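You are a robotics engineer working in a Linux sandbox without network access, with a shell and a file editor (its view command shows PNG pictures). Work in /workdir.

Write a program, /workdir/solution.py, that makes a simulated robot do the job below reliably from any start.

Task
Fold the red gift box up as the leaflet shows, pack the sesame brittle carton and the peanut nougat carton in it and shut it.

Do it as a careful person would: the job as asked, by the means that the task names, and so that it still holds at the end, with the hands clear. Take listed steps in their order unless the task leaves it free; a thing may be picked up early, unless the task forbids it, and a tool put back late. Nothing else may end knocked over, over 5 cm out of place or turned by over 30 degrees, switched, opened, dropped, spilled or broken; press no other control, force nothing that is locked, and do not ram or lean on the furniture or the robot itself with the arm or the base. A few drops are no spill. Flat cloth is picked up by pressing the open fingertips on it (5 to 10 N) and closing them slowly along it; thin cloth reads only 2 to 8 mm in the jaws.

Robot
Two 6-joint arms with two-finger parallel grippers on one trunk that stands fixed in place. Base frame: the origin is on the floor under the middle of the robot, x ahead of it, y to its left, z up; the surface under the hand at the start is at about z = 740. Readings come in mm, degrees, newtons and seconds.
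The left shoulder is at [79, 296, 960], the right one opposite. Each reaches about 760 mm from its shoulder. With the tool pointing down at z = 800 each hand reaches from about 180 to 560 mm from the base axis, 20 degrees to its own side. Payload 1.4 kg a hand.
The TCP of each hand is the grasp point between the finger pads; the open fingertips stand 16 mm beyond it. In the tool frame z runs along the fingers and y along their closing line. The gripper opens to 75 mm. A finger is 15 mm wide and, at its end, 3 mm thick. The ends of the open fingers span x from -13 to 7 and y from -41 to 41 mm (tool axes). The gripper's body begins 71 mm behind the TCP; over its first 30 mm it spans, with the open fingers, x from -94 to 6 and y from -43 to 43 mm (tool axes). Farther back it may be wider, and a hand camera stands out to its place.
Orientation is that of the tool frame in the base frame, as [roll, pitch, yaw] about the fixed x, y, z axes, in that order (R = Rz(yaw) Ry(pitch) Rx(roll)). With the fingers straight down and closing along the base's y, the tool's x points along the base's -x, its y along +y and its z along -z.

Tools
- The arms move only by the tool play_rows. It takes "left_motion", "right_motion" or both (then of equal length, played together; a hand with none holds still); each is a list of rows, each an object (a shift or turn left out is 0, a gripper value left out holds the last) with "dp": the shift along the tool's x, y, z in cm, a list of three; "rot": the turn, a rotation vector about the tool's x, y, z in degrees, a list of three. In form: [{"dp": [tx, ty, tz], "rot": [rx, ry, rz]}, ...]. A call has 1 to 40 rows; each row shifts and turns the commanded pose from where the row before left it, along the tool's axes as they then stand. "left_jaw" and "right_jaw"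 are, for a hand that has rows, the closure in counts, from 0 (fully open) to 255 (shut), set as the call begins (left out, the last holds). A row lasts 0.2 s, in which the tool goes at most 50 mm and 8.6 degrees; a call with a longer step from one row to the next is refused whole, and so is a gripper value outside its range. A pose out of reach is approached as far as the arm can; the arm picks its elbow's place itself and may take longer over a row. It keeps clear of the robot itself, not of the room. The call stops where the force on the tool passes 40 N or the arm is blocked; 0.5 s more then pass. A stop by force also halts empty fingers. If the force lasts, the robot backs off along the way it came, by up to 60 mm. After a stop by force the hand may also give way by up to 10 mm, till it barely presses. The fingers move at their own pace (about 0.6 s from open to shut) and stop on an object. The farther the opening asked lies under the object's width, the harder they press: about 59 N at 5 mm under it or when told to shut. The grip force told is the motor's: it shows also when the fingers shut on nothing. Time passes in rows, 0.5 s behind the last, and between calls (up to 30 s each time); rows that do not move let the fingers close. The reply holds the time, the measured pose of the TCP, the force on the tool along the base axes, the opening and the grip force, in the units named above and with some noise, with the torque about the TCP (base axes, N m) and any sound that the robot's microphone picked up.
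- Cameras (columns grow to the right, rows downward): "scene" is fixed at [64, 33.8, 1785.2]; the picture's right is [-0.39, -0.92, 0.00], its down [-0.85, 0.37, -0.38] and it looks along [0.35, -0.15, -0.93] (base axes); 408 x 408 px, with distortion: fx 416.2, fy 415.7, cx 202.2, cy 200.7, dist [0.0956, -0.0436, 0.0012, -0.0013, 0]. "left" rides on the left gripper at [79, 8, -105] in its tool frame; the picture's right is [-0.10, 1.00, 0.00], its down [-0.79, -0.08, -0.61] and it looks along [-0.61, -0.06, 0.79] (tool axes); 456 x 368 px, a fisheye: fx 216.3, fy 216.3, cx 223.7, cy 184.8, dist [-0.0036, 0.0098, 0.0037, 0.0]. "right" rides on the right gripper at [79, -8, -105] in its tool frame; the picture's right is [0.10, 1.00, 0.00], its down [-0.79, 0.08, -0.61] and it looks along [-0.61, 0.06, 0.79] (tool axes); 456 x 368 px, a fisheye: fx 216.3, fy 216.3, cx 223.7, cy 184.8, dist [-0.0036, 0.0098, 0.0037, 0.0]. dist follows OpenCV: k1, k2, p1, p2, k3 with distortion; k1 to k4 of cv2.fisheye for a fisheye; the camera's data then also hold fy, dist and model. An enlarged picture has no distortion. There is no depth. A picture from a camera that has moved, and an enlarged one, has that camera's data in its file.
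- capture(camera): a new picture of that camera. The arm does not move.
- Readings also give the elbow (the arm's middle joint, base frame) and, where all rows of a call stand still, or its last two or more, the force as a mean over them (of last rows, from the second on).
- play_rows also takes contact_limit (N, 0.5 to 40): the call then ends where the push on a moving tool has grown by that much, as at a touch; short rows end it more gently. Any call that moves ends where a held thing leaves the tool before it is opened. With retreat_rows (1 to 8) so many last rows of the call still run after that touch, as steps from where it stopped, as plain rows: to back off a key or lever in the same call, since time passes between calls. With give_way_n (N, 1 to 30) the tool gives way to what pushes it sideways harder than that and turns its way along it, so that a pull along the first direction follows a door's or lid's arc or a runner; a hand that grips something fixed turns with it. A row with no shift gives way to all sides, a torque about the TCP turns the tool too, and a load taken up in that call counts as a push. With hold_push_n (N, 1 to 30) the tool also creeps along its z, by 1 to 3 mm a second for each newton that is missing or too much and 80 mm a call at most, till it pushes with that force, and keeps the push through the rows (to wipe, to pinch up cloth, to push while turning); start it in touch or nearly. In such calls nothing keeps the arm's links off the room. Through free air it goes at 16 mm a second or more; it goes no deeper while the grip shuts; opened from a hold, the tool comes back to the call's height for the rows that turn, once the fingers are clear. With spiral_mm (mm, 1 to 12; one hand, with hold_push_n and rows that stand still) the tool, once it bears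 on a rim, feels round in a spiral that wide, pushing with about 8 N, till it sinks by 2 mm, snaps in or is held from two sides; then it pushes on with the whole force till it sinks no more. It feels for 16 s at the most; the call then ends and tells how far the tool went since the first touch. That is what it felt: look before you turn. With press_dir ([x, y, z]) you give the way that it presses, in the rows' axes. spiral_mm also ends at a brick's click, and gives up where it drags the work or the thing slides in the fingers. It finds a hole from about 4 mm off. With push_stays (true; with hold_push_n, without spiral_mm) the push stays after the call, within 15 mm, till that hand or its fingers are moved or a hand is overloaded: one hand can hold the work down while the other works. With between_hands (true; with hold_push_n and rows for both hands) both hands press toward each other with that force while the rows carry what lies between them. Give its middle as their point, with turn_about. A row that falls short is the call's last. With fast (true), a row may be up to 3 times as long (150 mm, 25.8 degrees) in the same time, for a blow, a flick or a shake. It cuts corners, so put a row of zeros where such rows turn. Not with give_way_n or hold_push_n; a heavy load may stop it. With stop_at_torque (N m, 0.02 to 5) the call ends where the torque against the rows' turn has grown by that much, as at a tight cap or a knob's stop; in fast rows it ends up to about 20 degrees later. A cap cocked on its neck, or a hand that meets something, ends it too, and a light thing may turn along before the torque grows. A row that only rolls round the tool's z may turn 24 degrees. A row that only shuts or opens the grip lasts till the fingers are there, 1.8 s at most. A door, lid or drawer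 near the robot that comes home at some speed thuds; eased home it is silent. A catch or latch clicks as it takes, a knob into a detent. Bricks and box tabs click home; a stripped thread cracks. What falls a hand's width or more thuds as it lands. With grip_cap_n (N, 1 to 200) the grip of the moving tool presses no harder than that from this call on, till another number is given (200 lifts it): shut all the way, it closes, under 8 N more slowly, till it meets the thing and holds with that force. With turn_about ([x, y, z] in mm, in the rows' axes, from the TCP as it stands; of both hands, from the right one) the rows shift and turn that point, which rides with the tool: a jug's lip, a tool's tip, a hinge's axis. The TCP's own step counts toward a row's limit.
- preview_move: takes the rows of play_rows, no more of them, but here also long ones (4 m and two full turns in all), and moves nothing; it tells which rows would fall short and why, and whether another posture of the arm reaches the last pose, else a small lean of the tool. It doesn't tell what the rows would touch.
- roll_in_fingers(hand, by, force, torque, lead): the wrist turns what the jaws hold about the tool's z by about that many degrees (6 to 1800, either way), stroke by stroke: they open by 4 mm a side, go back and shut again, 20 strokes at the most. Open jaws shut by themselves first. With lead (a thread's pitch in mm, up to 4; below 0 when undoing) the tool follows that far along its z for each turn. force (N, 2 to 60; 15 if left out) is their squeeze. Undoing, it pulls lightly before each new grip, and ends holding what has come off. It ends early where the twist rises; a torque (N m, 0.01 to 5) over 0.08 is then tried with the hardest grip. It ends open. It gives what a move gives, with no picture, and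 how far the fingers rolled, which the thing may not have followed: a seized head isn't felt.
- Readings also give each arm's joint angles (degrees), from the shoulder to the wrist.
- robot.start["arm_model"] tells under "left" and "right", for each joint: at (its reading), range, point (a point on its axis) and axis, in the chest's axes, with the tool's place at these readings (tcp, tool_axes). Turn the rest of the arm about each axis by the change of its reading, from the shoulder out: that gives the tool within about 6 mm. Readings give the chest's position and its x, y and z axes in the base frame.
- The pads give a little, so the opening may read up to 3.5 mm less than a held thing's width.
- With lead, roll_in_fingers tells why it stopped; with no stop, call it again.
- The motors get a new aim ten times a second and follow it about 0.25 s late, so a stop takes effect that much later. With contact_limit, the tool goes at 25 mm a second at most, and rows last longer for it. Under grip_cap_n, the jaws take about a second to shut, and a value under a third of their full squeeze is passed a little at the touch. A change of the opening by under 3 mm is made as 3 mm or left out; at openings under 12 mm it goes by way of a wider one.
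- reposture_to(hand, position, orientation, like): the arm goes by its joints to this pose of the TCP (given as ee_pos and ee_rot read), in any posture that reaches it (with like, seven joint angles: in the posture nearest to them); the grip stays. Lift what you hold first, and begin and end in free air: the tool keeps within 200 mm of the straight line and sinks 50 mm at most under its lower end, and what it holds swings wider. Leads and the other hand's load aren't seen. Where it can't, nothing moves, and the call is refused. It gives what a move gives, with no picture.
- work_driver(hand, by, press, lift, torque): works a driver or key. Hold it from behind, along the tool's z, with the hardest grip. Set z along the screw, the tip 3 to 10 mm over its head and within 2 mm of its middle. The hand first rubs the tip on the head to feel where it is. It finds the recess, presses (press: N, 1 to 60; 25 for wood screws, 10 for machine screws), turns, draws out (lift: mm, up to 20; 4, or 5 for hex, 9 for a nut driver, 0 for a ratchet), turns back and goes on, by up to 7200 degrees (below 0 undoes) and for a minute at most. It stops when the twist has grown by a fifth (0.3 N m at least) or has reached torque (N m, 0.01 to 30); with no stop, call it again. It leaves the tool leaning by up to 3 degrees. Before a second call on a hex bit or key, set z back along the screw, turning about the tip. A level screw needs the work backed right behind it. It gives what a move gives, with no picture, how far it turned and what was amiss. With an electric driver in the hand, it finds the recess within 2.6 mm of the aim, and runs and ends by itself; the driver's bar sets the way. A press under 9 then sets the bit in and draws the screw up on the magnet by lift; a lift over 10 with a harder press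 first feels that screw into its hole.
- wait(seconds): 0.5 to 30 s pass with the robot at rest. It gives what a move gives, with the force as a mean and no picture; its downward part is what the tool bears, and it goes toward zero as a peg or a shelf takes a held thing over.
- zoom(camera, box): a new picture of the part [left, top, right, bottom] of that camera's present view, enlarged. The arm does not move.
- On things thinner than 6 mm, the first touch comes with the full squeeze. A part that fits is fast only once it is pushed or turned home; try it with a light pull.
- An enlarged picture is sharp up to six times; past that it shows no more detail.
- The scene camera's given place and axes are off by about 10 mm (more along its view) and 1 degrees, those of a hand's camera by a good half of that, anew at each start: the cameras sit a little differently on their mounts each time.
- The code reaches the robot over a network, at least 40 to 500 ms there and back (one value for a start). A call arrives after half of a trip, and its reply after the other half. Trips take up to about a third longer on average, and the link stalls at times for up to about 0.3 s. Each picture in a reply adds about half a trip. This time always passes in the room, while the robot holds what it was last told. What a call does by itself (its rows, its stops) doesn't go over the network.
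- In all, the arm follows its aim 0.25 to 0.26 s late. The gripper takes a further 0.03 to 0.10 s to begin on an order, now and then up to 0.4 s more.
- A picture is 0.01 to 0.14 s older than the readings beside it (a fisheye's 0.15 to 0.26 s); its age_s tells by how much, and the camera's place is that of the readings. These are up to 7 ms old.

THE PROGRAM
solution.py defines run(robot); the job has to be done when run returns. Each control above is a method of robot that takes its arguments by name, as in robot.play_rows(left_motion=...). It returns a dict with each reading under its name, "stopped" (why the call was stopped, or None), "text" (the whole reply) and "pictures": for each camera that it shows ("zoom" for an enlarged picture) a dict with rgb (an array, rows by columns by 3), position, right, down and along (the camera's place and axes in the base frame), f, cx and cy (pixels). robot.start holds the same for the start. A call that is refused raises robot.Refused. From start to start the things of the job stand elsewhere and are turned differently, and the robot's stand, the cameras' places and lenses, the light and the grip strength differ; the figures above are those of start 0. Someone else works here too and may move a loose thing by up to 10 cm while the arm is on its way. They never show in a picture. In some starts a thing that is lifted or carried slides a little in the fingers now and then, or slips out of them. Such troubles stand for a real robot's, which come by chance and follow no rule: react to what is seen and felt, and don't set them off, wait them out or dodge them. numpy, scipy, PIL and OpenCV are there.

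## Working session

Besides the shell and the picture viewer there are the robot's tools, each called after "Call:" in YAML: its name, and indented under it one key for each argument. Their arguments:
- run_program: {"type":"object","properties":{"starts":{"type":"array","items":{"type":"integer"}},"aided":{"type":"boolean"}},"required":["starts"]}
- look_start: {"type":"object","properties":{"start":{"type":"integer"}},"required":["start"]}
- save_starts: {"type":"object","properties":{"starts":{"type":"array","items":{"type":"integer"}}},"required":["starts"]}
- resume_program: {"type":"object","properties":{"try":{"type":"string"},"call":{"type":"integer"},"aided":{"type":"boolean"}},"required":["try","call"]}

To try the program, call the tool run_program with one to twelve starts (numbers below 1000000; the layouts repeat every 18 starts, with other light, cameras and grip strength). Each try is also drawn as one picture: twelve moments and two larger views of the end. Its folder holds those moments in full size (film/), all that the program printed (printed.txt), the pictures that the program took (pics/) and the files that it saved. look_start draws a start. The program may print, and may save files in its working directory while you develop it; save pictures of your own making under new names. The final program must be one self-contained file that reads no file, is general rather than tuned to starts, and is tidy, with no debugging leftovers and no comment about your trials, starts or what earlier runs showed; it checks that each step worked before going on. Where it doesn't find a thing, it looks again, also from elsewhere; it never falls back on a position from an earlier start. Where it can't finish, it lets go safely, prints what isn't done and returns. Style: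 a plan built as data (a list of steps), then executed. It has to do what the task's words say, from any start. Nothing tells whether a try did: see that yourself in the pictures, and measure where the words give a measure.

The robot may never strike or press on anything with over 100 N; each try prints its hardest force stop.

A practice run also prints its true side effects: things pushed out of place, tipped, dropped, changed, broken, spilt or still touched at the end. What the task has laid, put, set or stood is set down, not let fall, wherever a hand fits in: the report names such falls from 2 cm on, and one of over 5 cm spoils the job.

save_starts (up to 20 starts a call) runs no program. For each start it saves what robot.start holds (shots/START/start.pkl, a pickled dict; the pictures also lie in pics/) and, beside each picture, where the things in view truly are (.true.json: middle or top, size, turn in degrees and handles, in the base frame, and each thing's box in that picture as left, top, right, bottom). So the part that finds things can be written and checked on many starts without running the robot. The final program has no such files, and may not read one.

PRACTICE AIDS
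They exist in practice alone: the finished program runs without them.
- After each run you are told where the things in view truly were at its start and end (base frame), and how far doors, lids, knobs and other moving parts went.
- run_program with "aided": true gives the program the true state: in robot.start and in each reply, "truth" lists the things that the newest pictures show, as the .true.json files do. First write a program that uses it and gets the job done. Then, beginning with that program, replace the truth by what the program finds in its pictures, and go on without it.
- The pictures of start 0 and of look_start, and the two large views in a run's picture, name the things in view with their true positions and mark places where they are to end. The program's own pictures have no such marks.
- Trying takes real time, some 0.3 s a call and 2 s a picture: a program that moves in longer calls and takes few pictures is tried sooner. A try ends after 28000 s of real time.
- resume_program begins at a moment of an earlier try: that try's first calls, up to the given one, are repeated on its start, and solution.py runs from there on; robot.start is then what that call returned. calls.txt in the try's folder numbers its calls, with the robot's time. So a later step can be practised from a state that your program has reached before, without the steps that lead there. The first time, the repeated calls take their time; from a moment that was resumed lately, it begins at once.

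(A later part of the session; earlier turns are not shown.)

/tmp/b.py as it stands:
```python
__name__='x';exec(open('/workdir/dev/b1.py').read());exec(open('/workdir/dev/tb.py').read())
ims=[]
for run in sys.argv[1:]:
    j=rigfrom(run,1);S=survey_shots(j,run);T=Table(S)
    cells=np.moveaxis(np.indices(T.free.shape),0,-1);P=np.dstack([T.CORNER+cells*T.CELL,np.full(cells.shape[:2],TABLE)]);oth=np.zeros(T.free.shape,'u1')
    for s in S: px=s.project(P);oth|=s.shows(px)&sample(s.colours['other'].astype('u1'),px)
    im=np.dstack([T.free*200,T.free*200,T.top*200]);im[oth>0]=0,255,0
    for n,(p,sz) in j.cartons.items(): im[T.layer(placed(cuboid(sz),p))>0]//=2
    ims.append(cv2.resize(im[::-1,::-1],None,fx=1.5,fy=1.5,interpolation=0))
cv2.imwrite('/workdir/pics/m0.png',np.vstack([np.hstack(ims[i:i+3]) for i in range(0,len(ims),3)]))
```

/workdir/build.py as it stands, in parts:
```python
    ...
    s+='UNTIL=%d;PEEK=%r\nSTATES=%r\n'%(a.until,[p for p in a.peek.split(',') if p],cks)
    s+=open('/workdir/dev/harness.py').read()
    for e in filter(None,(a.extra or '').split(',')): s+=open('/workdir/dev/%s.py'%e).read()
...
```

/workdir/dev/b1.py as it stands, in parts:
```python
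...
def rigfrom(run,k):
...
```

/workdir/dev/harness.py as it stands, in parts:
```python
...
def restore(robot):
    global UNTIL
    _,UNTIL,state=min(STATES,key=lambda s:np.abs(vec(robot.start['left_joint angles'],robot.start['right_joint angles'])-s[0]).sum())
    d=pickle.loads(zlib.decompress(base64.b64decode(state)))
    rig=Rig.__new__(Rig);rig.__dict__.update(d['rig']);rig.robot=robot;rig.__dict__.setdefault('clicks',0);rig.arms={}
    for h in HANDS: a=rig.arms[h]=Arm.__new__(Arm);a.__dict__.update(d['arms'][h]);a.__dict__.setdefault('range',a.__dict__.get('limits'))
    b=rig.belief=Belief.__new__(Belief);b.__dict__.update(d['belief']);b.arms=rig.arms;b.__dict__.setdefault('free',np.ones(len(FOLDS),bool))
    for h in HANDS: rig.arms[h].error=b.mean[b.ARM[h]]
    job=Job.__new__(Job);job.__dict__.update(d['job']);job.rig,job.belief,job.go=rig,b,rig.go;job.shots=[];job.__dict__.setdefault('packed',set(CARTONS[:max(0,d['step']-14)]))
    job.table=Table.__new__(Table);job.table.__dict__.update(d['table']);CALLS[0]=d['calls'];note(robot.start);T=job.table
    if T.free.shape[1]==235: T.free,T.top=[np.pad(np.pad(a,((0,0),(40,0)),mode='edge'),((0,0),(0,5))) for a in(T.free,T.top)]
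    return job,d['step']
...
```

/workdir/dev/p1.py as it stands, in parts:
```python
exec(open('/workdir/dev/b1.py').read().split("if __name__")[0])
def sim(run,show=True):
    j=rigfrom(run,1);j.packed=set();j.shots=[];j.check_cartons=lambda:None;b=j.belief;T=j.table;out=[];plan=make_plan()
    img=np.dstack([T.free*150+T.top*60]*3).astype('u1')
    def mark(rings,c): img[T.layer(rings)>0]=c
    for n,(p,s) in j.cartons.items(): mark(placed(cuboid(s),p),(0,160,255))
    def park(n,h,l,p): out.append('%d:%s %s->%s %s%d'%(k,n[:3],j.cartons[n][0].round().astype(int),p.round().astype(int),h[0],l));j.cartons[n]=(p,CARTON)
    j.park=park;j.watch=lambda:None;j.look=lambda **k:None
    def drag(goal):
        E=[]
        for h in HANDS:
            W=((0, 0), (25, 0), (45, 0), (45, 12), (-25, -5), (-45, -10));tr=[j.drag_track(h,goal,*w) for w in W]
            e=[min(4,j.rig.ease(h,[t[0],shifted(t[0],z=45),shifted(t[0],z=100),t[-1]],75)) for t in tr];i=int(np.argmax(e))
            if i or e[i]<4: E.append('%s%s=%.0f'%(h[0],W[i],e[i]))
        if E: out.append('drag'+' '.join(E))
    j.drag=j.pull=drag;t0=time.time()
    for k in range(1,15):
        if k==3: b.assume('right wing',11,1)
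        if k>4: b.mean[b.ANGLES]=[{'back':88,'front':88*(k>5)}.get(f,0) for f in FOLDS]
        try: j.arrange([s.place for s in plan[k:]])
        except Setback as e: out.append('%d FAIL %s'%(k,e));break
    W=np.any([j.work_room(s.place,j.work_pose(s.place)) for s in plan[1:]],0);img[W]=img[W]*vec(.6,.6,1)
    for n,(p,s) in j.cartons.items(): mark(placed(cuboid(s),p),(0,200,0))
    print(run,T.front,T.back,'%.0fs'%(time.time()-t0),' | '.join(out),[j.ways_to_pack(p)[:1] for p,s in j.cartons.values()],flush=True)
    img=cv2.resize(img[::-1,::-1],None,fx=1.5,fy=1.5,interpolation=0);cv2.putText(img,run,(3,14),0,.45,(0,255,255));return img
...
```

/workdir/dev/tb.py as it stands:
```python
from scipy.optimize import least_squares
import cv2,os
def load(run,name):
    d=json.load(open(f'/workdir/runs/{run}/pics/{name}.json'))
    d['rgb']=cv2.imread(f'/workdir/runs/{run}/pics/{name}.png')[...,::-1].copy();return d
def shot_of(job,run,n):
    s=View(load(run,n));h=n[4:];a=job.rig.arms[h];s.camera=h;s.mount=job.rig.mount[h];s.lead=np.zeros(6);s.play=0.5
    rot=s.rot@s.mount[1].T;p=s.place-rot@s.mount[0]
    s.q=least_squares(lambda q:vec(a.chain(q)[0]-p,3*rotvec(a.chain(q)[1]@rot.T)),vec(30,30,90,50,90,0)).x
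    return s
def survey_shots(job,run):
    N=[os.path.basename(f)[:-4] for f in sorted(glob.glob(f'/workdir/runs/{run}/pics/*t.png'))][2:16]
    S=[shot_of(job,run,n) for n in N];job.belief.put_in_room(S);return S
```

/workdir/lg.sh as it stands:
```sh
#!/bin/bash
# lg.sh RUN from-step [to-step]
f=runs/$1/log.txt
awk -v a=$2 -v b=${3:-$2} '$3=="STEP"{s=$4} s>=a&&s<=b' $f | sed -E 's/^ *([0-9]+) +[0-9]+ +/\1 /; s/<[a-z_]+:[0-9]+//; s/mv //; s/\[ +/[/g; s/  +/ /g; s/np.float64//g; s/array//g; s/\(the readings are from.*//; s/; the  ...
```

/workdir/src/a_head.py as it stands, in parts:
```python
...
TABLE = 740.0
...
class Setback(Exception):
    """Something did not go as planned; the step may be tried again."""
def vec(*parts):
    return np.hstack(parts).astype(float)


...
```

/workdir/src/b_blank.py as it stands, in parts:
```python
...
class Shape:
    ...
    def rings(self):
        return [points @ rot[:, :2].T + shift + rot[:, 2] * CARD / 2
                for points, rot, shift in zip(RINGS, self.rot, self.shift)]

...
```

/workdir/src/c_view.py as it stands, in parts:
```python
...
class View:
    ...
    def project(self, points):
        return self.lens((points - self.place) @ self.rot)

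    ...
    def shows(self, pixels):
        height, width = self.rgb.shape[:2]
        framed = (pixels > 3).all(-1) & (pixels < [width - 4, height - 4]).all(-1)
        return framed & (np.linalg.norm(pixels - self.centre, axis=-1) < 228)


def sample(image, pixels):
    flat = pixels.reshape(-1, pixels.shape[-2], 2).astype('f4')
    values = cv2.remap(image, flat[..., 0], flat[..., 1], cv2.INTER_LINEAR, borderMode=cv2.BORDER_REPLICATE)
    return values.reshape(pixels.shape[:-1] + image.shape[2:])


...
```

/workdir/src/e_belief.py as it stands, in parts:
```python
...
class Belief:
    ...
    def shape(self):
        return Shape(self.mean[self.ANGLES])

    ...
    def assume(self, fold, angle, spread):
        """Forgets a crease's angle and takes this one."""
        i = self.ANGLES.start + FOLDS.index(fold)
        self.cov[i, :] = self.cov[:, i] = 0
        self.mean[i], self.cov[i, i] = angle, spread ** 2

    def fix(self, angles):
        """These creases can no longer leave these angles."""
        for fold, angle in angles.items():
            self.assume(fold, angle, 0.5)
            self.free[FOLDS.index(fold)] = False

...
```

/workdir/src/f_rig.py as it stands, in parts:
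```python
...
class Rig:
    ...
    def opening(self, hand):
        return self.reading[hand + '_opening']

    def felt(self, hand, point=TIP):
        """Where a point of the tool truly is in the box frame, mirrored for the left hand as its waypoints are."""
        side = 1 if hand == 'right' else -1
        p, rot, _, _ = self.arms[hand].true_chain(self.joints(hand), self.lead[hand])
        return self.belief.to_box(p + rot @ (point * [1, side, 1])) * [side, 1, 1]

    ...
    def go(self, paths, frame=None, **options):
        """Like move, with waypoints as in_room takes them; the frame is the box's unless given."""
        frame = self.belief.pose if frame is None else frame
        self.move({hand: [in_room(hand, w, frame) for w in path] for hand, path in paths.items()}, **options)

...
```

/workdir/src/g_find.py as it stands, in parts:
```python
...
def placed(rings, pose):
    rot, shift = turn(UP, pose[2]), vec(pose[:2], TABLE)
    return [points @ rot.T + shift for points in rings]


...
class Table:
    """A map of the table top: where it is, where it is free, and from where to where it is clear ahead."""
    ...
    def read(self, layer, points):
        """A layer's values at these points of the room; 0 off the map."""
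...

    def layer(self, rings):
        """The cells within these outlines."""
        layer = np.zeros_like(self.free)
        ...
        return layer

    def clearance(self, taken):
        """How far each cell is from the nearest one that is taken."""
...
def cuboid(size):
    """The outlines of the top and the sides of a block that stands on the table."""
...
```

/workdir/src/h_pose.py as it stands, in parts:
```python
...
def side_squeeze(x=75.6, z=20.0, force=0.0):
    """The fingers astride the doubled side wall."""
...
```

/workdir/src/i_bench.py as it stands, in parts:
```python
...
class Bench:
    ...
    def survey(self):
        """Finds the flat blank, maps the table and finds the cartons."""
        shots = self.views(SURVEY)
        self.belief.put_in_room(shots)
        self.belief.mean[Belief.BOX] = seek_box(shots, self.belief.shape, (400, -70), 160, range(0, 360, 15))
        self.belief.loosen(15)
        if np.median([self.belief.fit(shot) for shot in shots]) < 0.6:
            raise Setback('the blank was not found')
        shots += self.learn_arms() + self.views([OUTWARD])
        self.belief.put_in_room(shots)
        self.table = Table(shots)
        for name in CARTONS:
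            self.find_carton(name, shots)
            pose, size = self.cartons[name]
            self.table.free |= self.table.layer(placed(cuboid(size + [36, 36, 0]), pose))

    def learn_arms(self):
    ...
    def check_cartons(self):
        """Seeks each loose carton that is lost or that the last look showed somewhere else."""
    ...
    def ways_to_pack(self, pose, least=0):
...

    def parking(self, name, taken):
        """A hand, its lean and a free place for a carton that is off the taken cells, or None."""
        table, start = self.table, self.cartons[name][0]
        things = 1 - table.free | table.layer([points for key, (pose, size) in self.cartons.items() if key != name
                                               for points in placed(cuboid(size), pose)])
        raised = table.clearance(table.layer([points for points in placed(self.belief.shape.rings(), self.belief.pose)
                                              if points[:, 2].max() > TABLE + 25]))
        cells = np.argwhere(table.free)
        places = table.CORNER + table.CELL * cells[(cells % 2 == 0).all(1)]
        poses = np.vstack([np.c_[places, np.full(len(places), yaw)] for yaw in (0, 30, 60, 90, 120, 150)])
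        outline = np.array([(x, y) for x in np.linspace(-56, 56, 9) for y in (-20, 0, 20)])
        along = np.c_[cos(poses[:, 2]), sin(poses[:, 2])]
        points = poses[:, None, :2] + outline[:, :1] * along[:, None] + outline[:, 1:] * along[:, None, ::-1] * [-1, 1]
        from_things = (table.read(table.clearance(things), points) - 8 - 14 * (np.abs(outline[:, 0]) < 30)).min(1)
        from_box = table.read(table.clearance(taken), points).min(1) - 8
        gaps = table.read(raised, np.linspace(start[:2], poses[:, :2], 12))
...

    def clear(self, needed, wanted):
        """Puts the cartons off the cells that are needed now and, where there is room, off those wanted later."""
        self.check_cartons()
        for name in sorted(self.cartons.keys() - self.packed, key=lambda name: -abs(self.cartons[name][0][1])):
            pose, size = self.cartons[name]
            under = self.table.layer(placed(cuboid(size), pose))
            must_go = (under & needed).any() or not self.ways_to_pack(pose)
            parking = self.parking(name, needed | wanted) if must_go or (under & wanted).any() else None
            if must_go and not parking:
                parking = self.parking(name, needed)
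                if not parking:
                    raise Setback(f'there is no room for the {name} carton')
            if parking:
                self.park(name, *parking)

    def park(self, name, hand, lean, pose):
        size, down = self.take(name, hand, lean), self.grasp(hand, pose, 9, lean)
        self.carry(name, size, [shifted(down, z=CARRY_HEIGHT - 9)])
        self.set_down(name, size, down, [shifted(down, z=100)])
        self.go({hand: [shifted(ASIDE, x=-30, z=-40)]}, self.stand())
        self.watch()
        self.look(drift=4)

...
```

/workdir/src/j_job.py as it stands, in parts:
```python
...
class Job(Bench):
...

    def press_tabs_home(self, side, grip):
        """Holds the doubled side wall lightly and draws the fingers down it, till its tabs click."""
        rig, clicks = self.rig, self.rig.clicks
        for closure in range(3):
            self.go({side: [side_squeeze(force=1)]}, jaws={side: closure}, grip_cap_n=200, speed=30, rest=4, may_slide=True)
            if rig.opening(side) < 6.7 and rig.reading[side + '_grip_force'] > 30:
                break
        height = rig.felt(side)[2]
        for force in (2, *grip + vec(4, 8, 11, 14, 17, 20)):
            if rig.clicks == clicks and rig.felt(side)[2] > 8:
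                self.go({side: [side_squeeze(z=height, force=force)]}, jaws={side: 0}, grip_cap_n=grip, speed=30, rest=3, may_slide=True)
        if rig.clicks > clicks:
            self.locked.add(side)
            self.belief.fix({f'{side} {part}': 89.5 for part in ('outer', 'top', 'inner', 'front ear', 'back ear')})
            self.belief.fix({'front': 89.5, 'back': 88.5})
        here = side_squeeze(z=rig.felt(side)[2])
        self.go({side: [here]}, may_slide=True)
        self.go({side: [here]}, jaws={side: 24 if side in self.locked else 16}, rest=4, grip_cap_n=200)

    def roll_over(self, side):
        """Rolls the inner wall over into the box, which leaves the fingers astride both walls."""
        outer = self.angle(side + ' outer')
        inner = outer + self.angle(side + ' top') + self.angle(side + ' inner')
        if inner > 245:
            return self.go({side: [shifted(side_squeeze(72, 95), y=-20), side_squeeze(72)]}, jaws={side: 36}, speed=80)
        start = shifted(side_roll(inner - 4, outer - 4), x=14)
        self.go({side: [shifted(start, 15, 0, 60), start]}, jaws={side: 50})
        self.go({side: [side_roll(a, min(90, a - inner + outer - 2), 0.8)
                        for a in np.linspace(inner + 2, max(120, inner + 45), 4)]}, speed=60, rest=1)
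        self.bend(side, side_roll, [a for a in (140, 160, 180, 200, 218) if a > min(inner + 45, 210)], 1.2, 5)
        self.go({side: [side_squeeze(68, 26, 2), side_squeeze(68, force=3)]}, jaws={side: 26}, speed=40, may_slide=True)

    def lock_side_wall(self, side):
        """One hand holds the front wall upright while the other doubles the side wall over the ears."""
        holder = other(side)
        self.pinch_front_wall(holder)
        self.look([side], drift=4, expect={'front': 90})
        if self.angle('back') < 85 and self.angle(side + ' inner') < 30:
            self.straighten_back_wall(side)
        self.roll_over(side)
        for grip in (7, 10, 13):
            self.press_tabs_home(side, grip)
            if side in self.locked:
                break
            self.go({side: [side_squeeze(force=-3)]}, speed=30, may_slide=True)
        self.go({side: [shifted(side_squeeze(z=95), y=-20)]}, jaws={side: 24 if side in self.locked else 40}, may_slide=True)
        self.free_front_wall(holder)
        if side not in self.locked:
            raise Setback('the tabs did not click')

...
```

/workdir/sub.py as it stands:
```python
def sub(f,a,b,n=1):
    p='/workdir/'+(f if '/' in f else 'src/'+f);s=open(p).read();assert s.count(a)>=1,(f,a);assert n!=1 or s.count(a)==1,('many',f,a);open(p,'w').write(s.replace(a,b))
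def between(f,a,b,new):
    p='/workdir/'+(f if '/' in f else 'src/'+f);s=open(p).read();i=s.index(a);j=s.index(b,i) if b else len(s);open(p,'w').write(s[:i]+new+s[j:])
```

View /workdir/pics/m0.png

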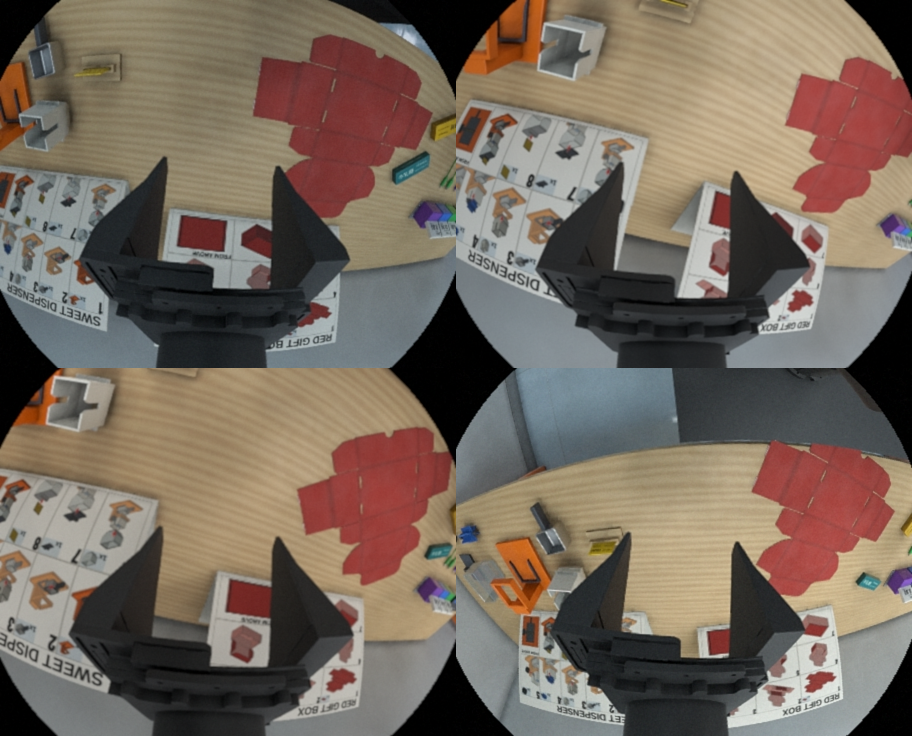

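```bash
cd /workdir && python3 - <<'E'
from sub import *
between('g_find.py','''        bare, other = np.zeros((2, *cells''','''        x, ahead = points''','''        bare, covered, other = np.zeros((3, *cells.shape[:2]), 'u1')
        for shot in shots:
            pixels, colours = shot.project(points), shot.colours
            seen, plain = shot.shows(pixels), sample((colours['table'] | colours['box']).astype('u1'), pixels)
            bare += seen & plain
            covered += seen & (plain == 0) & (sample(shot.dark, pixels) == 0)
            other |= seen & sample(colours['other'].astype('u1'), pixels)
        covered = cv2.morphologyEx((2 * covered > bare).astype('u1'), cv2.MORPH_OPEN, np.ones((3, 3)))
        bare = cv2.morphologyEx(cv2.morphologyEx(np.sign(bare), cv2.MORPH_OPEN, np.ones((3, 3))), cv2.MORPH_CLOSE, np.ones((3, 3)))
        self.top = cv2.morphologyEx(bare, cv2.MORPH_CLOSE, np.ones((19, 19)))
        self.free = bare & (1 - (other | covered))
''')
E
sed -n '/^class Table/,/def read/p' src/g_find.py | tail -12; python3 /tmp/b.py 075_start{4,5,6,15,12,9,1,16,17}
```

```text
            covered += seen & (plain == 0) & (sample(shot.dark, pixels) == 0)
            other |= seen & sample(colours['other'].astype('u1'), pixels)
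        covered = cv2.morphologyEx((2 * covered > bare).astype('u1'), cv2.MORPH_OPEN, np.ones((3, 3)))
        bare = cv2.morphologyEx(cv2.morphologyEx(np.sign(bare), cv2.MORPH_OPEN, np.ones((3, 3))), cv2.MORPH_CLOSE, np.ones((3, 3)))
        self.top = cv2.morphologyEx(bare, cv2.MORPH_CLOSE, np.ones((19, 19)))
        self.free = bare & (1 - (other | covered))
        x, ahead = points[:, 0, 0], np.abs(points[0, :, 1]) < 140
        self.front = np.median(x[np.argmax(self.top[:, ahead], 0)])
        blocked = (bare[:, ahead] == 0) & (x > self.front + 330)[:, None] | (x == x[-1])[:, None]
        self.back = np.percentile(x[np.argmax(blocked, 0)], 65)

    def read(self, layer, points):
```

View /workdir/pics/m0.png

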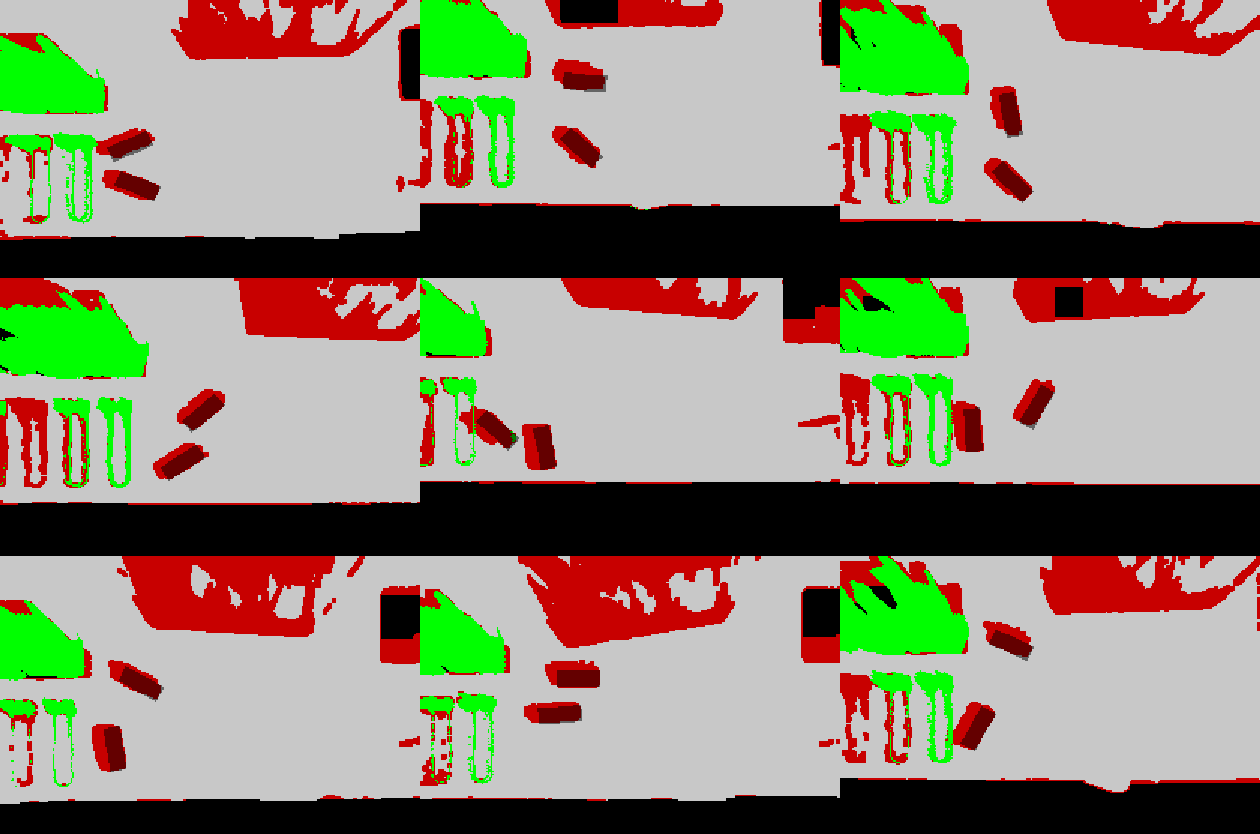

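```bash
cd /workdir && python3 - <<'E'
from sub import *
between('g_find.py','''        x, ahead = points[:, 0, 0]''','''    def read(self''','''        self.x, self.ahead = points[:, 0, 0], np.abs(points[0, :, 1]) < 140
        self.front = np.median(self.x[np.argmax(self.top[:, self.ahead], 0)])

    @property
    def back(self):
        blocked = (self.free[:, self.ahead] == 0) & (self.x > self.front + 330)[:, None] | (self.x == self.x[-1])[:, None]
        return np.percentile(self.x[np.argmax(blocked, 0)], 30)

''')
sub('i_bench.py','size + [36, 36, 0]','size + [44, 44, 0]')
import re
s=open('dev/p1.py').read()
s=s.replace("def sim(run,show=True):\n    j=rigfrom(run,1);","exec(open('/workdir/dev/tb.py').read())\ndef sim(run,show=True):\n    j=rigfrom(run,1);j.table=Table(survey_shots(j,run))\n    for p,sz in j.cartons.values(): j.table.free|=j.table.layer(placed(cuboid(sz+[44,44,0]),p))\n    ")
open('dev/p1.py','w').write(s)
for f in('dev/harness.py','dev/b1.py'):
    s=open(f).read();s=s.replace("T=job.table\n","T=job.table;T.__dict__.setdefault('x',40+4.*np.arange(185));T.__dict__.setdefault('ahead',np.abs(-560+4*np.arange(280))<140)\n");open(f,'w').write(s)
E
python3 dev/p1.py 075_start{4,5,6,15,12,9,1,16,17} | cut -c1-330
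```

```text
075_start4 148.0 624.0 4s 1:pea [388 210 113]->[536 200 150] l14 | 1:ses [282 192  69]->[240 248 120] l2 [[('left', 2)], [('left', 14)]]
075_start5 232.0 708.0 2s 1:ses [384 129  48]->[496 248   0] l14 | 1:pea [559 119  86]->[280 240  90] l26 [[('left', 14)], [('left', 14)]]
075_start6 188.0 672.0 2s 1:pea [ 472  103 -169]->[ 392 -440  150] r36 | 1:ses [294  99  46]->[ 264 -480  120] r2 [[('right', 2)], [('right', 14)]]
075_start15 176.0 776.0 2s 1:ses [286  72 123]->[ 288 -456    0] r2 | 1:pea [418  16 130]->[ 432 -464    0] r14 [[('right', 2)], [('right', 14)]]
075_start12 232.0 688.0 2s 1:ses [ 326  226 -169]->[456 280 120] l2 [[('left', 14)], [('left', 14)]]
075_start9 228.0 668.0 2s 1:ses [ 372  204 -174]->[512 200 150] l14 | 1:pea [435  34 150]->[ 360 -392    0] r14 [[('left', 14)], [('right', 14)]]
075_start1 132.0 576.0 3s 1:ses [ 264  252 -171]->[560 240  90] l-22 | 1:pea [438 183  61]->[392 296   0] l14 [[('left', 14)], [('left', 14)]]
075_start16 132.0 553.6 4s 1:pea [355 185  96]->[256 280  90] l14 | 1:ses [450 135  90]->[544 264   0] l14 | dragl(45, 12)=4 [[('left', 14)], [('left', 14)]]
075_start17 180.0 628.0 1s 1:ses [319 190 150]->[272 168  60] l14 | 1 FAIL there is no room for the peanut nougat carton [[('left', 26)], [('left', 14)]]
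```

View /workdir/pics/m0.png

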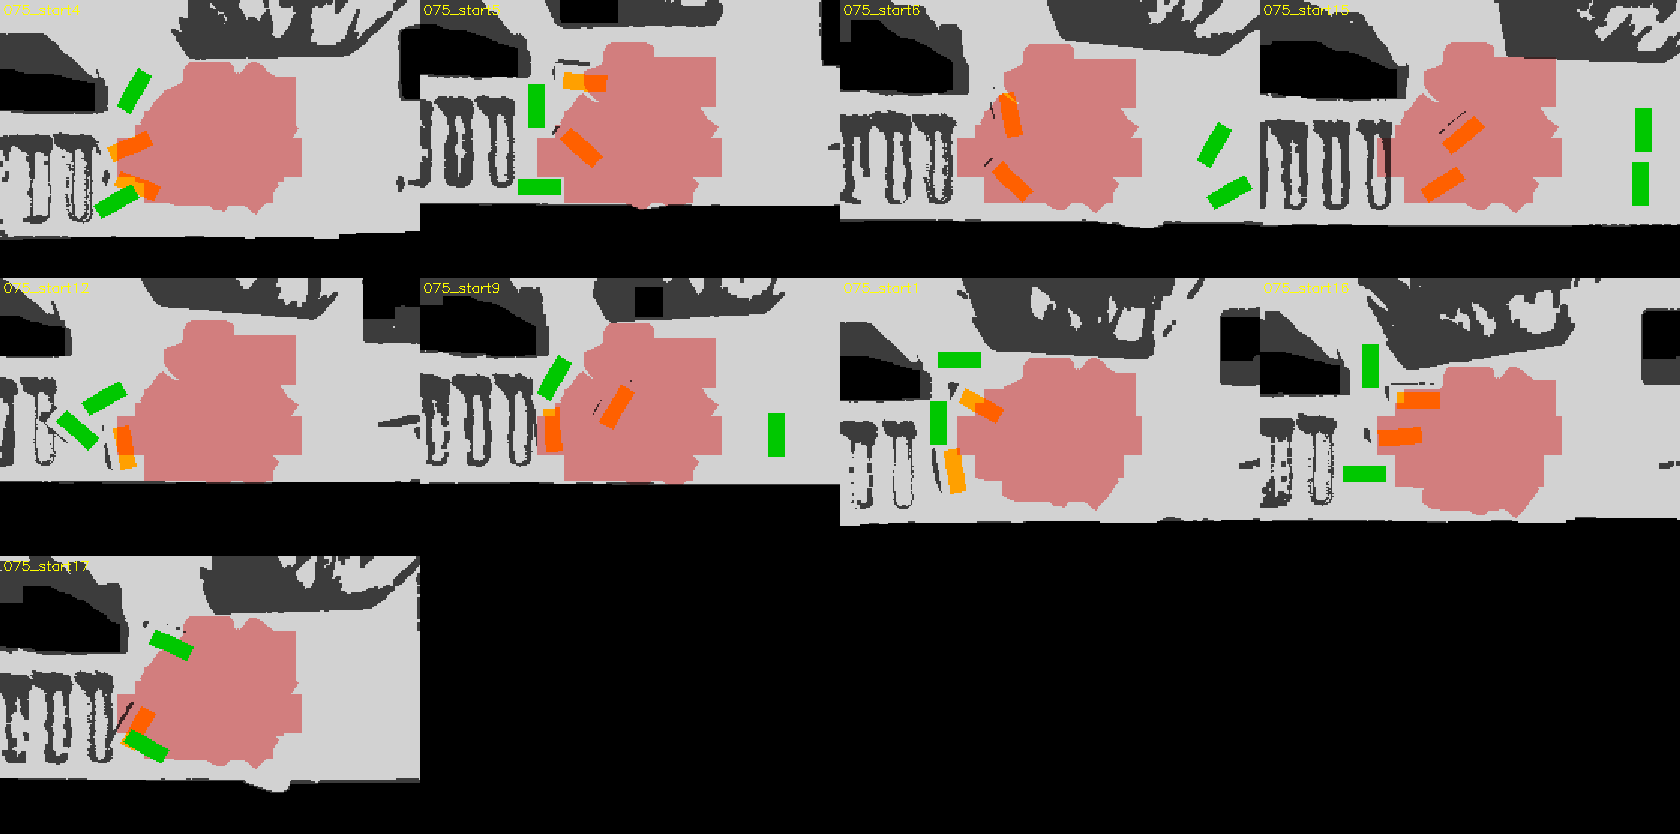

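```bash
cd /workdir && python3 - <<'E'
from sub import *
sub('g_find.py','''        self.free = bare & (1 - (other | covered))
''','''        self.free, self.other = bare & (1 - (other | covered)), other
''')
sub('g_find.py','''    def read(self''','''    def make_free(self, pose, size):
        """Takes a carton off the map, and with it the table that it hid."""
        near, around = (self.layer(placed(cuboid(size + [more, more, 0]), pose)) for more in (30, 90))
        self.free |= near | around & self.top & (1 - self.other)

    def read(self''')
sub('i_bench.py','''            pose, size = self.cartons[name]
            self.table.free |= self.table.layer(placed(cuboid(size + [44, 44, 0]), pose))
''','''            self.table.make_free(*self.cartons[name])
''')
s=open('dev/p1.py').read()
s=s.replace("j.table.free|=j.table.layer(placed(cuboid(sz+[44,44,0]),p))","j.table.make_free(p,sz)")
open('dev/p1.py','w').write(s)
E
python3 dev/p1.py 075_start{4,5,6,15,12,9,1,16,17} | cut -c1-330;  W=220 ./lg.sh 075_start9 12 | grep -B5 -A3 "stopped" | head -24; W=220 ./lg.sh 075_start17 8 | grep -B5 -A3 "stopped" | head -24
```

```text
075_start4 148.0 624.0 4s 1:pea [388 210 113]->[536 200 150] l14 | 1:ses [282 192  69]->[256 240  90] l14 [[('left', 14)], [('left', 14)]]
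075_start5 232.0 708.0 3s 1:ses [384 129  48]->[496 248   0] l14 | 1:pea [559 119  86]->[608 176   0] l26 [[('left', 14)], [('left', 36)]]
075_start6 188.0 672.0 3s 1:pea [ 472  103 -169]->[ 392 -440  150] r36 | 1:ses [294  99  46]->[ 264 -480  120] r2 [[('right', 2)], [('right', 14)]]
075_start15 176.0 776.0 2s 1:ses [286  72 123]->[ 288 -456    0] r2 | 1:pea [418  16 130]->[ 432 -464    0] r14 [[('right', 2)], [('right', 14)]]
075_start12 232.0 688.0 2s 1:ses [ 326  226 -169]->[456 280 120] l2 [[('left', 14)], [('left', 14)]]
075_start9 228.0 668.0 2s 1:ses [ 372  204 -174]->[512 200 150] l14 | 1:pea [435  34 150]->[ 360 -392    0] r14 [[('left', 14)], [('right', 14)]]
075_start1 132.0 576.0 3s 1:ses [ 264  252 -171]->[288 296   0] l-22 | 1:pea [438 183  61]->[504 224 150] l14 [[('left', 2)], [('left', 14)]]
075_start16 132.0 553.6 3s 1:pea [355 185  96]->[336 296   0] l14 | 1:ses [450 135  90]->[496 248   0] l14 | dragl(45, 12)=4 [[('left', 14)], [('left', 14)]]
075_start17 180.0 628.0 3s 1:ses [319 190 150]->[288 184  30] l2 | 1:pea [541 102  67]->[616 144 150] l26 | 4 FAIL there is no room for the sesame brittle carton [[('left', 2)], [('left', 36)]]
415 bend:1580 l[-64 -19 71] d[-3 0 -3] F[-1 0 0] o49.6 
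416 bend:1580 l[-60 -19 59] d[-4 0 -1] F[-3 -1 3] o49.6 
417 bend:1580 l[-61 -19 45] d[-3 -1 -1] F[-3 -1 3] o49.6 
418 bend:1580 l[-66 -19 34] d[-1 -1 -1] F[1 1 2] o49.6 
419 roll_over:1756 l[-68 -20 20] d[-2 -3 -4] F[-1 -1 2] o26.4 
420 press_tabs_home:1730 l[-76 -20 20] d[1 -2 -4] F[-1 -1 0] o5.5 g53 stopped in row 2 (right hand): the force on the tool passed its limit at 40 N 
420 !! roll the left inner wall in: a move fell short (stopped in row 2 (right hand): the force on the tool passed its limit at 40 N 
421 withdraw:1284 l[-75 -22 16] d[0 0 0] F[1 1 1] o25.5 r[47 -51 34] d[-1 0 0] F[-1 0 0] o21.5 
422 withdraw:1288 l[-75 -33 65] d[-2 -1 -1] F[0 1 -2] o25.5 
423 withdraw:1289 l[-75 -33 160] d[-1 0 -3] F[0 0 -1] o25.5 
408 STEP 8 fold the left back ear in
409 pin:1569 r[179 -5 11] d[1 -1 -2] F[0 2 1] o74.8 
410 pin:1570 r[174 -5 4] d[5 -3 1] F[1 -3 25] o74.5 
411 look check_unmoved:1234 l 0.98 [361. 1.3 270.4] (366 1 -89) front=75 back=80 lid=-20 lbe=-29/-29 rfe=87/85 rw=22/22
412 fold_ear:1690 l[-101 111 20] d[-14 -2 12] F[1 -1 0] o0.0 stopped in row 22 (left hand): the force on the tool passed its limit at 40 N 
412 !! fold the left back ear in: a move fell short (stopped in row 22 (left hand): the force on the tool passed its limit at 40 N 
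413 withdraw:1284 l[-115 109 32] d[1 0 0] F[0 0 1] o20.0 r[175 -5 7] d[2 0 -1] F[0 0 0] o74.8 
414 withdraw:1288 l[-152 91 60] d[1 0 -3] F[1 2 -1] o20.0 
415 withdraw:1289 l[-152 91 160] d[1 -3 -2] F[1 0 -2] o20.0 
```

```bash
cd /workdir && tail -3 runs/075_start17/printed.txt | cut -c1-500; tail -3 runs/075_start9/printed.txt | cut -c1-500; grep -h "passed its limit" runs/0[4-7]*/log.txt | grep " mv " | sed -E 's/^ *[0-9]+ +[0-9]+ +mv //' | cut -c1-200; W=220 ./lg.sh 075_start17 8 | sed -n 9,22p
```

```text
OK step 19 t=1465 real=1480 again 2 | again 3 | again 3 | again 3 | again 3 | fold the left back ear in: a move fell short (stopped in row 22 (left hand): the force on the tool passed its  | again 8
OK step 19 t=1258 real=1314 again 3 | roll the left inner wall in: a move fell short (stopped in row 2 (right hand): the force on the tool passed it | again 12
drag:1371<arrange:1343  l[-163    4   11] d[ 0 -2  5] F[0 0 3] o74.8 r[163   4  11] d[ 1 -4  0] F[ 0  1 -1] o0.0 stopped in row 2 (left hand): the force on the tool passed its limit at 40 N (the readi
prise:1466<lift_front_wall:1479  l[-26 -96   3] d[-2 -3  3] F[0 1 1] o30.0 stopped in row 11 (right hand): the force on the tool passed its limit at 40 N (the readings are from after the stop); the co
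prise:1476<lift_front_wall:1489  l[-38 -96   4] d[-3  0  2] F[ 1 -1  1] o29.7 stopped in row 10 (right hand): the force on the tool passed its limit at 40 N (the readings are from after the stop); the
prise:1500<lift_front_wall:1512  r[ 19 -82   2] d[ 1 -5  0] F[-1  0  2] o60.6 stopped in row 4 (right hand): the force on the tool passed its limit at 40 N (the readings are from after the stop); the 
prise:1500<lift_front_wall:1512  r[ 19 -82   2] d[ 2 -4  1] F[ 0 -1  1] o57.9 stopped in row 4 (right hand): the force on the tool passed its limit at 40 N (the readings are from after the stop); the 
roll_inner_wall:1658  l[-219  -18    5] d[-4 -1 12] F[-1 -1  2] o49.8 stopped in row 18 (left hand): the force on the tool passed its limit at 40 N (the readings are from after the stop); the commande
prise:1511<lift_wing:1527  r[ 98 178   4] d[3 3 3] F[1 0 2] o41.5 stopped in row 8 (right hand): the force on the tool passed its limit at 40 N (the readings are from after the stop); the commanded po
prise:1511<lift_wing:1527  r[ 98 178   4] d[0 2 3] F[-1  2 -1] o46.1 stopped in row 1 (right hand): the force on the tool passed its limit at 40 N (the readings are from after the stop); the commanded
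take:1310<clear:1369  l[-290  102    7] d[ 1  0 -5] F[ 1 -3  2] o62.9 stopped in row 5 (left hand): the force on the tool passed its limit at 40 N (the readings are from after the stop); the commanded
drag:1443<arrange:1413  l[-194  -27    3] d[0 1 2] F[-1 -1  1] o0.0 g41 r[ 133 -144    3] d[15 42  1] F[ 0 -1  1] o0.0 stopped in row 12 (right hand): the force on the tool passed its limit at 40 N (t
fold_ear:1690  l[-101  111   20] d[-14  -2  12] F[ 1 -1  0] o0.0 stopped in row 22 (left hand): the force on the tool passed its limit at 40 N (the readings are from after the stop); the commanded pos
press_tabs_home:1730<lock_side_wall:1767  l[-76 -20  20] d[ 1 -2 -4] F[-1 -1  0] o5.5 g53 stopped in row 2 (right hand): the force on the tool passed its limit at 40 N (the readings are from after the
415 withdraw:1289 l[-152 91 160] d[1 -3 -2] F[1 0 -2] o20.0 
416 withdraw:1288 r[201 -5 49] d[1 -3 -3] F[0 -1 -1] o74.8 
417 withdraw:1289 r[201 -5 160] d[1 -1 -4] F[0 0 -2] o74.8 
418 watch:1196 l[-150 -40 150] d[2 2 2] F[0 1 0] o75.1 r[150 -40 150] d[0 -1 -3] F[1 2 2] o74.8 
422 look find_box:1244 lr 0.98 [362.7 1.3 270.5] (366 3 -89) front=75 back=81 lid=-20 lbe=-29/-28 rfe=86/85 rw=21/22
422 !! again fold the left back ear in
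423 pin:1569 r[179 -5 11] d[1 -2 0] F[-1 0 2] o74.8 
424 pin:1570 r[174 -5 4] d[5 -2 1] F[2 -3 26] o74.5 
425 look check_unmoved:1234 l 0.97 [362.8 1.7 270.5] (366 3 -89) front=75 back=81 lid=-20 lbe=-29/-28 rfe=86/85 rw=22/22
426 fold_ear:1690 l[-101 111 20] d[0 0 0] F[-1 0 2] o0.0 g42 
427 fold_ear:1691 l[-65 19 25] d[3 2 4] F[-2 0 -2] o0.0 g41 
428 bend:1580 l[-54 25 26] d[4 2 3] F[-3 -1 -1] o0.0 g41 
429 bend:1580 l[-45 34 25] d[2 0 1] F[-4 -3 1] o0.0 g42 
430 bend:1580 l[-40 43 24] d[-1 -1 0] F[-4 -2 2] o0.0 g42 
```

```bash
cd /workdir && python3 - <<'E'
from sub import *
sub('i_bench.py','''    def parking(self, name, taken):
        """A hand, its lean and a free place for a carton that is off the taken cells, or None."""
        table, start = self.table, self.cartons[name][0]
''','''    def box_cells(self, height):
        """The cells under those panels of the box that rise above this height."""
        return self.table.layer([points for points in placed(self.belief.shape.rings(), self.belief.pose)
                                 if points[:, 2].max() > TABLE + height])

    def parking(self, name, start, taken):
        """A hand, its lean and a free place off the taken cells for a carton that lies at start, or None."""
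        table = self.table
''')
between('i_bench.py','''        raised = table.clearance(table.layer(''','''        cells = np.argwhere''','''        raised = table.clearance(self.box_cells(25))
''')
between('i_bench.py','''    def clear(self, needed, wanted):''','''    def park(self''','''    def moves_off(self, name, taken):
        """The moves that get a carton off these cells: one, or two by way of the middle, which both hands reach."""
        start = self.cartons[name][0]
        direct = self.parking(name, start, taken)
        if direct:
            return [direct]
        halfway = self.parking(name, start, self.box_cells(5) | self.table.aside)
        onward = halfway and self.parking(name, halfway[2], taken)
        return [halfway, onward] if onward else []

    def clear(self, needed, wanted):
        """Puts the cartons off the cells that are needed now and, where there is room, off those wanted later."""
        self.check_cartons()
        for name in sorted(self.cartons.keys() - self.packed, key=lambda name: -abs(self.cartons[name][0][1])):
            pose, size = self.cartons[name]
            under = self.table.layer(placed(cuboid(size), pose))
            must_go = (under & needed).any() or not self.ways_to_pack(pose)
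            moves = self.moves_off(name, needed | wanted) if must_go or (under & wanted).any() else []
            if must_go and not moves:
                moves = self.moves_off(name, needed)
                if not moves:
                    raise Setback(f'there is no room for the {name} carton')
            for move in moves:
                self.park(name, *move)

''')
sub('g_find.py','''        self.x, self.ahead = points[:, 0, 0], np.abs(points[0, :, 1]) < 140
        self.front = np.median(self.x[np.argmax(self.top[:, self.ahead], 0)])
''','''        self.x, self.aside = points[:, 0, 0], np.abs(points[0, :, 1]) > 130
        self.front = np.median(self.x[np.argmax(self.top[:, ~self.aside], 0)])
''')
sub('g_find.py','self.free[:, self.ahead] == 0','self.free[:, ~self.aside] == 0')
for f in('dev/harness.py','dev/b1.py'):
    s=open(f).read();s=s.replace("setdefault('ahead',np.abs(-560+4*np.arange(280))<140)","setdefault('aside',np.abs(-560+4*np.arange(280))>130)");open(f,'w').write(s)
between('j_job.py','''    def press_tabs_home(self''','''    def roll_over(self''','''    def press_tabs_home(self, side, grip):
        """Holds the doubled side wall lightly and draws the fingers down it, till its tabs click."""
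        rig, clicks = self.rig, self.rig.clicks
        try:
            for closure in range(3):
                self.go({side: [side_squeeze(force=1)]}, jaws={side: closure}, grip_cap_n=200, speed=30, rest=4, may_slide=True)
                if rig.opening(side) < 6.7 and rig.reading[side + '_grip_force'] > 30:
                    break
            height = rig.felt(side)[2]
            for force in (2, *grip + vec(4, 8, 11, 14, 17, 20)):
                if rig.clicks == clicks and rig.felt(side)[2] > 8:
                    self.go({side: [side_squeeze(z=height, force=force)]}, jaws={side: 0}, grip_cap_n=grip, speed=30, rest=3,
                            may_slide=True)
        finally:
            if rig.clicks > clicks:
                self.locked.add(side)
                self.belief.fix({f'{side} {part}': 89.5 for part in ('outer', 'top', 'inner', 'front ear', 'back ear')})
                self.belief.fix({'front': 89.5, 'back': 88.5})
        here = side_squeeze(z=rig.felt(side)[2])
        self.go({side: [here]}, may_slide=True)
        self.go({side: [here]}, jaws={side: 24 if side in self.locked else 16}, rest=4, grip_cap_n=200)

''')
sub('j_job.py','''        self.roll_over(side)
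''','''        self.roll_over(side)
        for part in ('outer', 'top', 'inner'):
            self.belief.assume(f'{side} {part}', 85, 10)
''')
E
python3 dev/p1.py 075_start{17,5,4} | cut -c1-330; python3 build.py dev
```

```text
075_start17 180.0 628.0 3s 1:ses [319 190 150]->[320  80   0] l2 | 1:ses [320  80   0]->[ 328 -360   30] r14 | 1:pea [541 102  67]->[616 144 150] l26 [[('right', 14)], [('left', 36)]]
075_start5 232.0 708.0 3s 1:ses [384 129  48]->[496 248   0] l14 | 1:pea [559 119  86]->[608 176   0] l26 [[('left', 14)], [('left', 36)]]
075_start4 148.0 624.0 3s 1:pea [388 210 113]->[536 200 150] l14 | 1:ses [282 192  69]->[256 240  90] l14 [[('left', 14)], [('left', 14)]]
```

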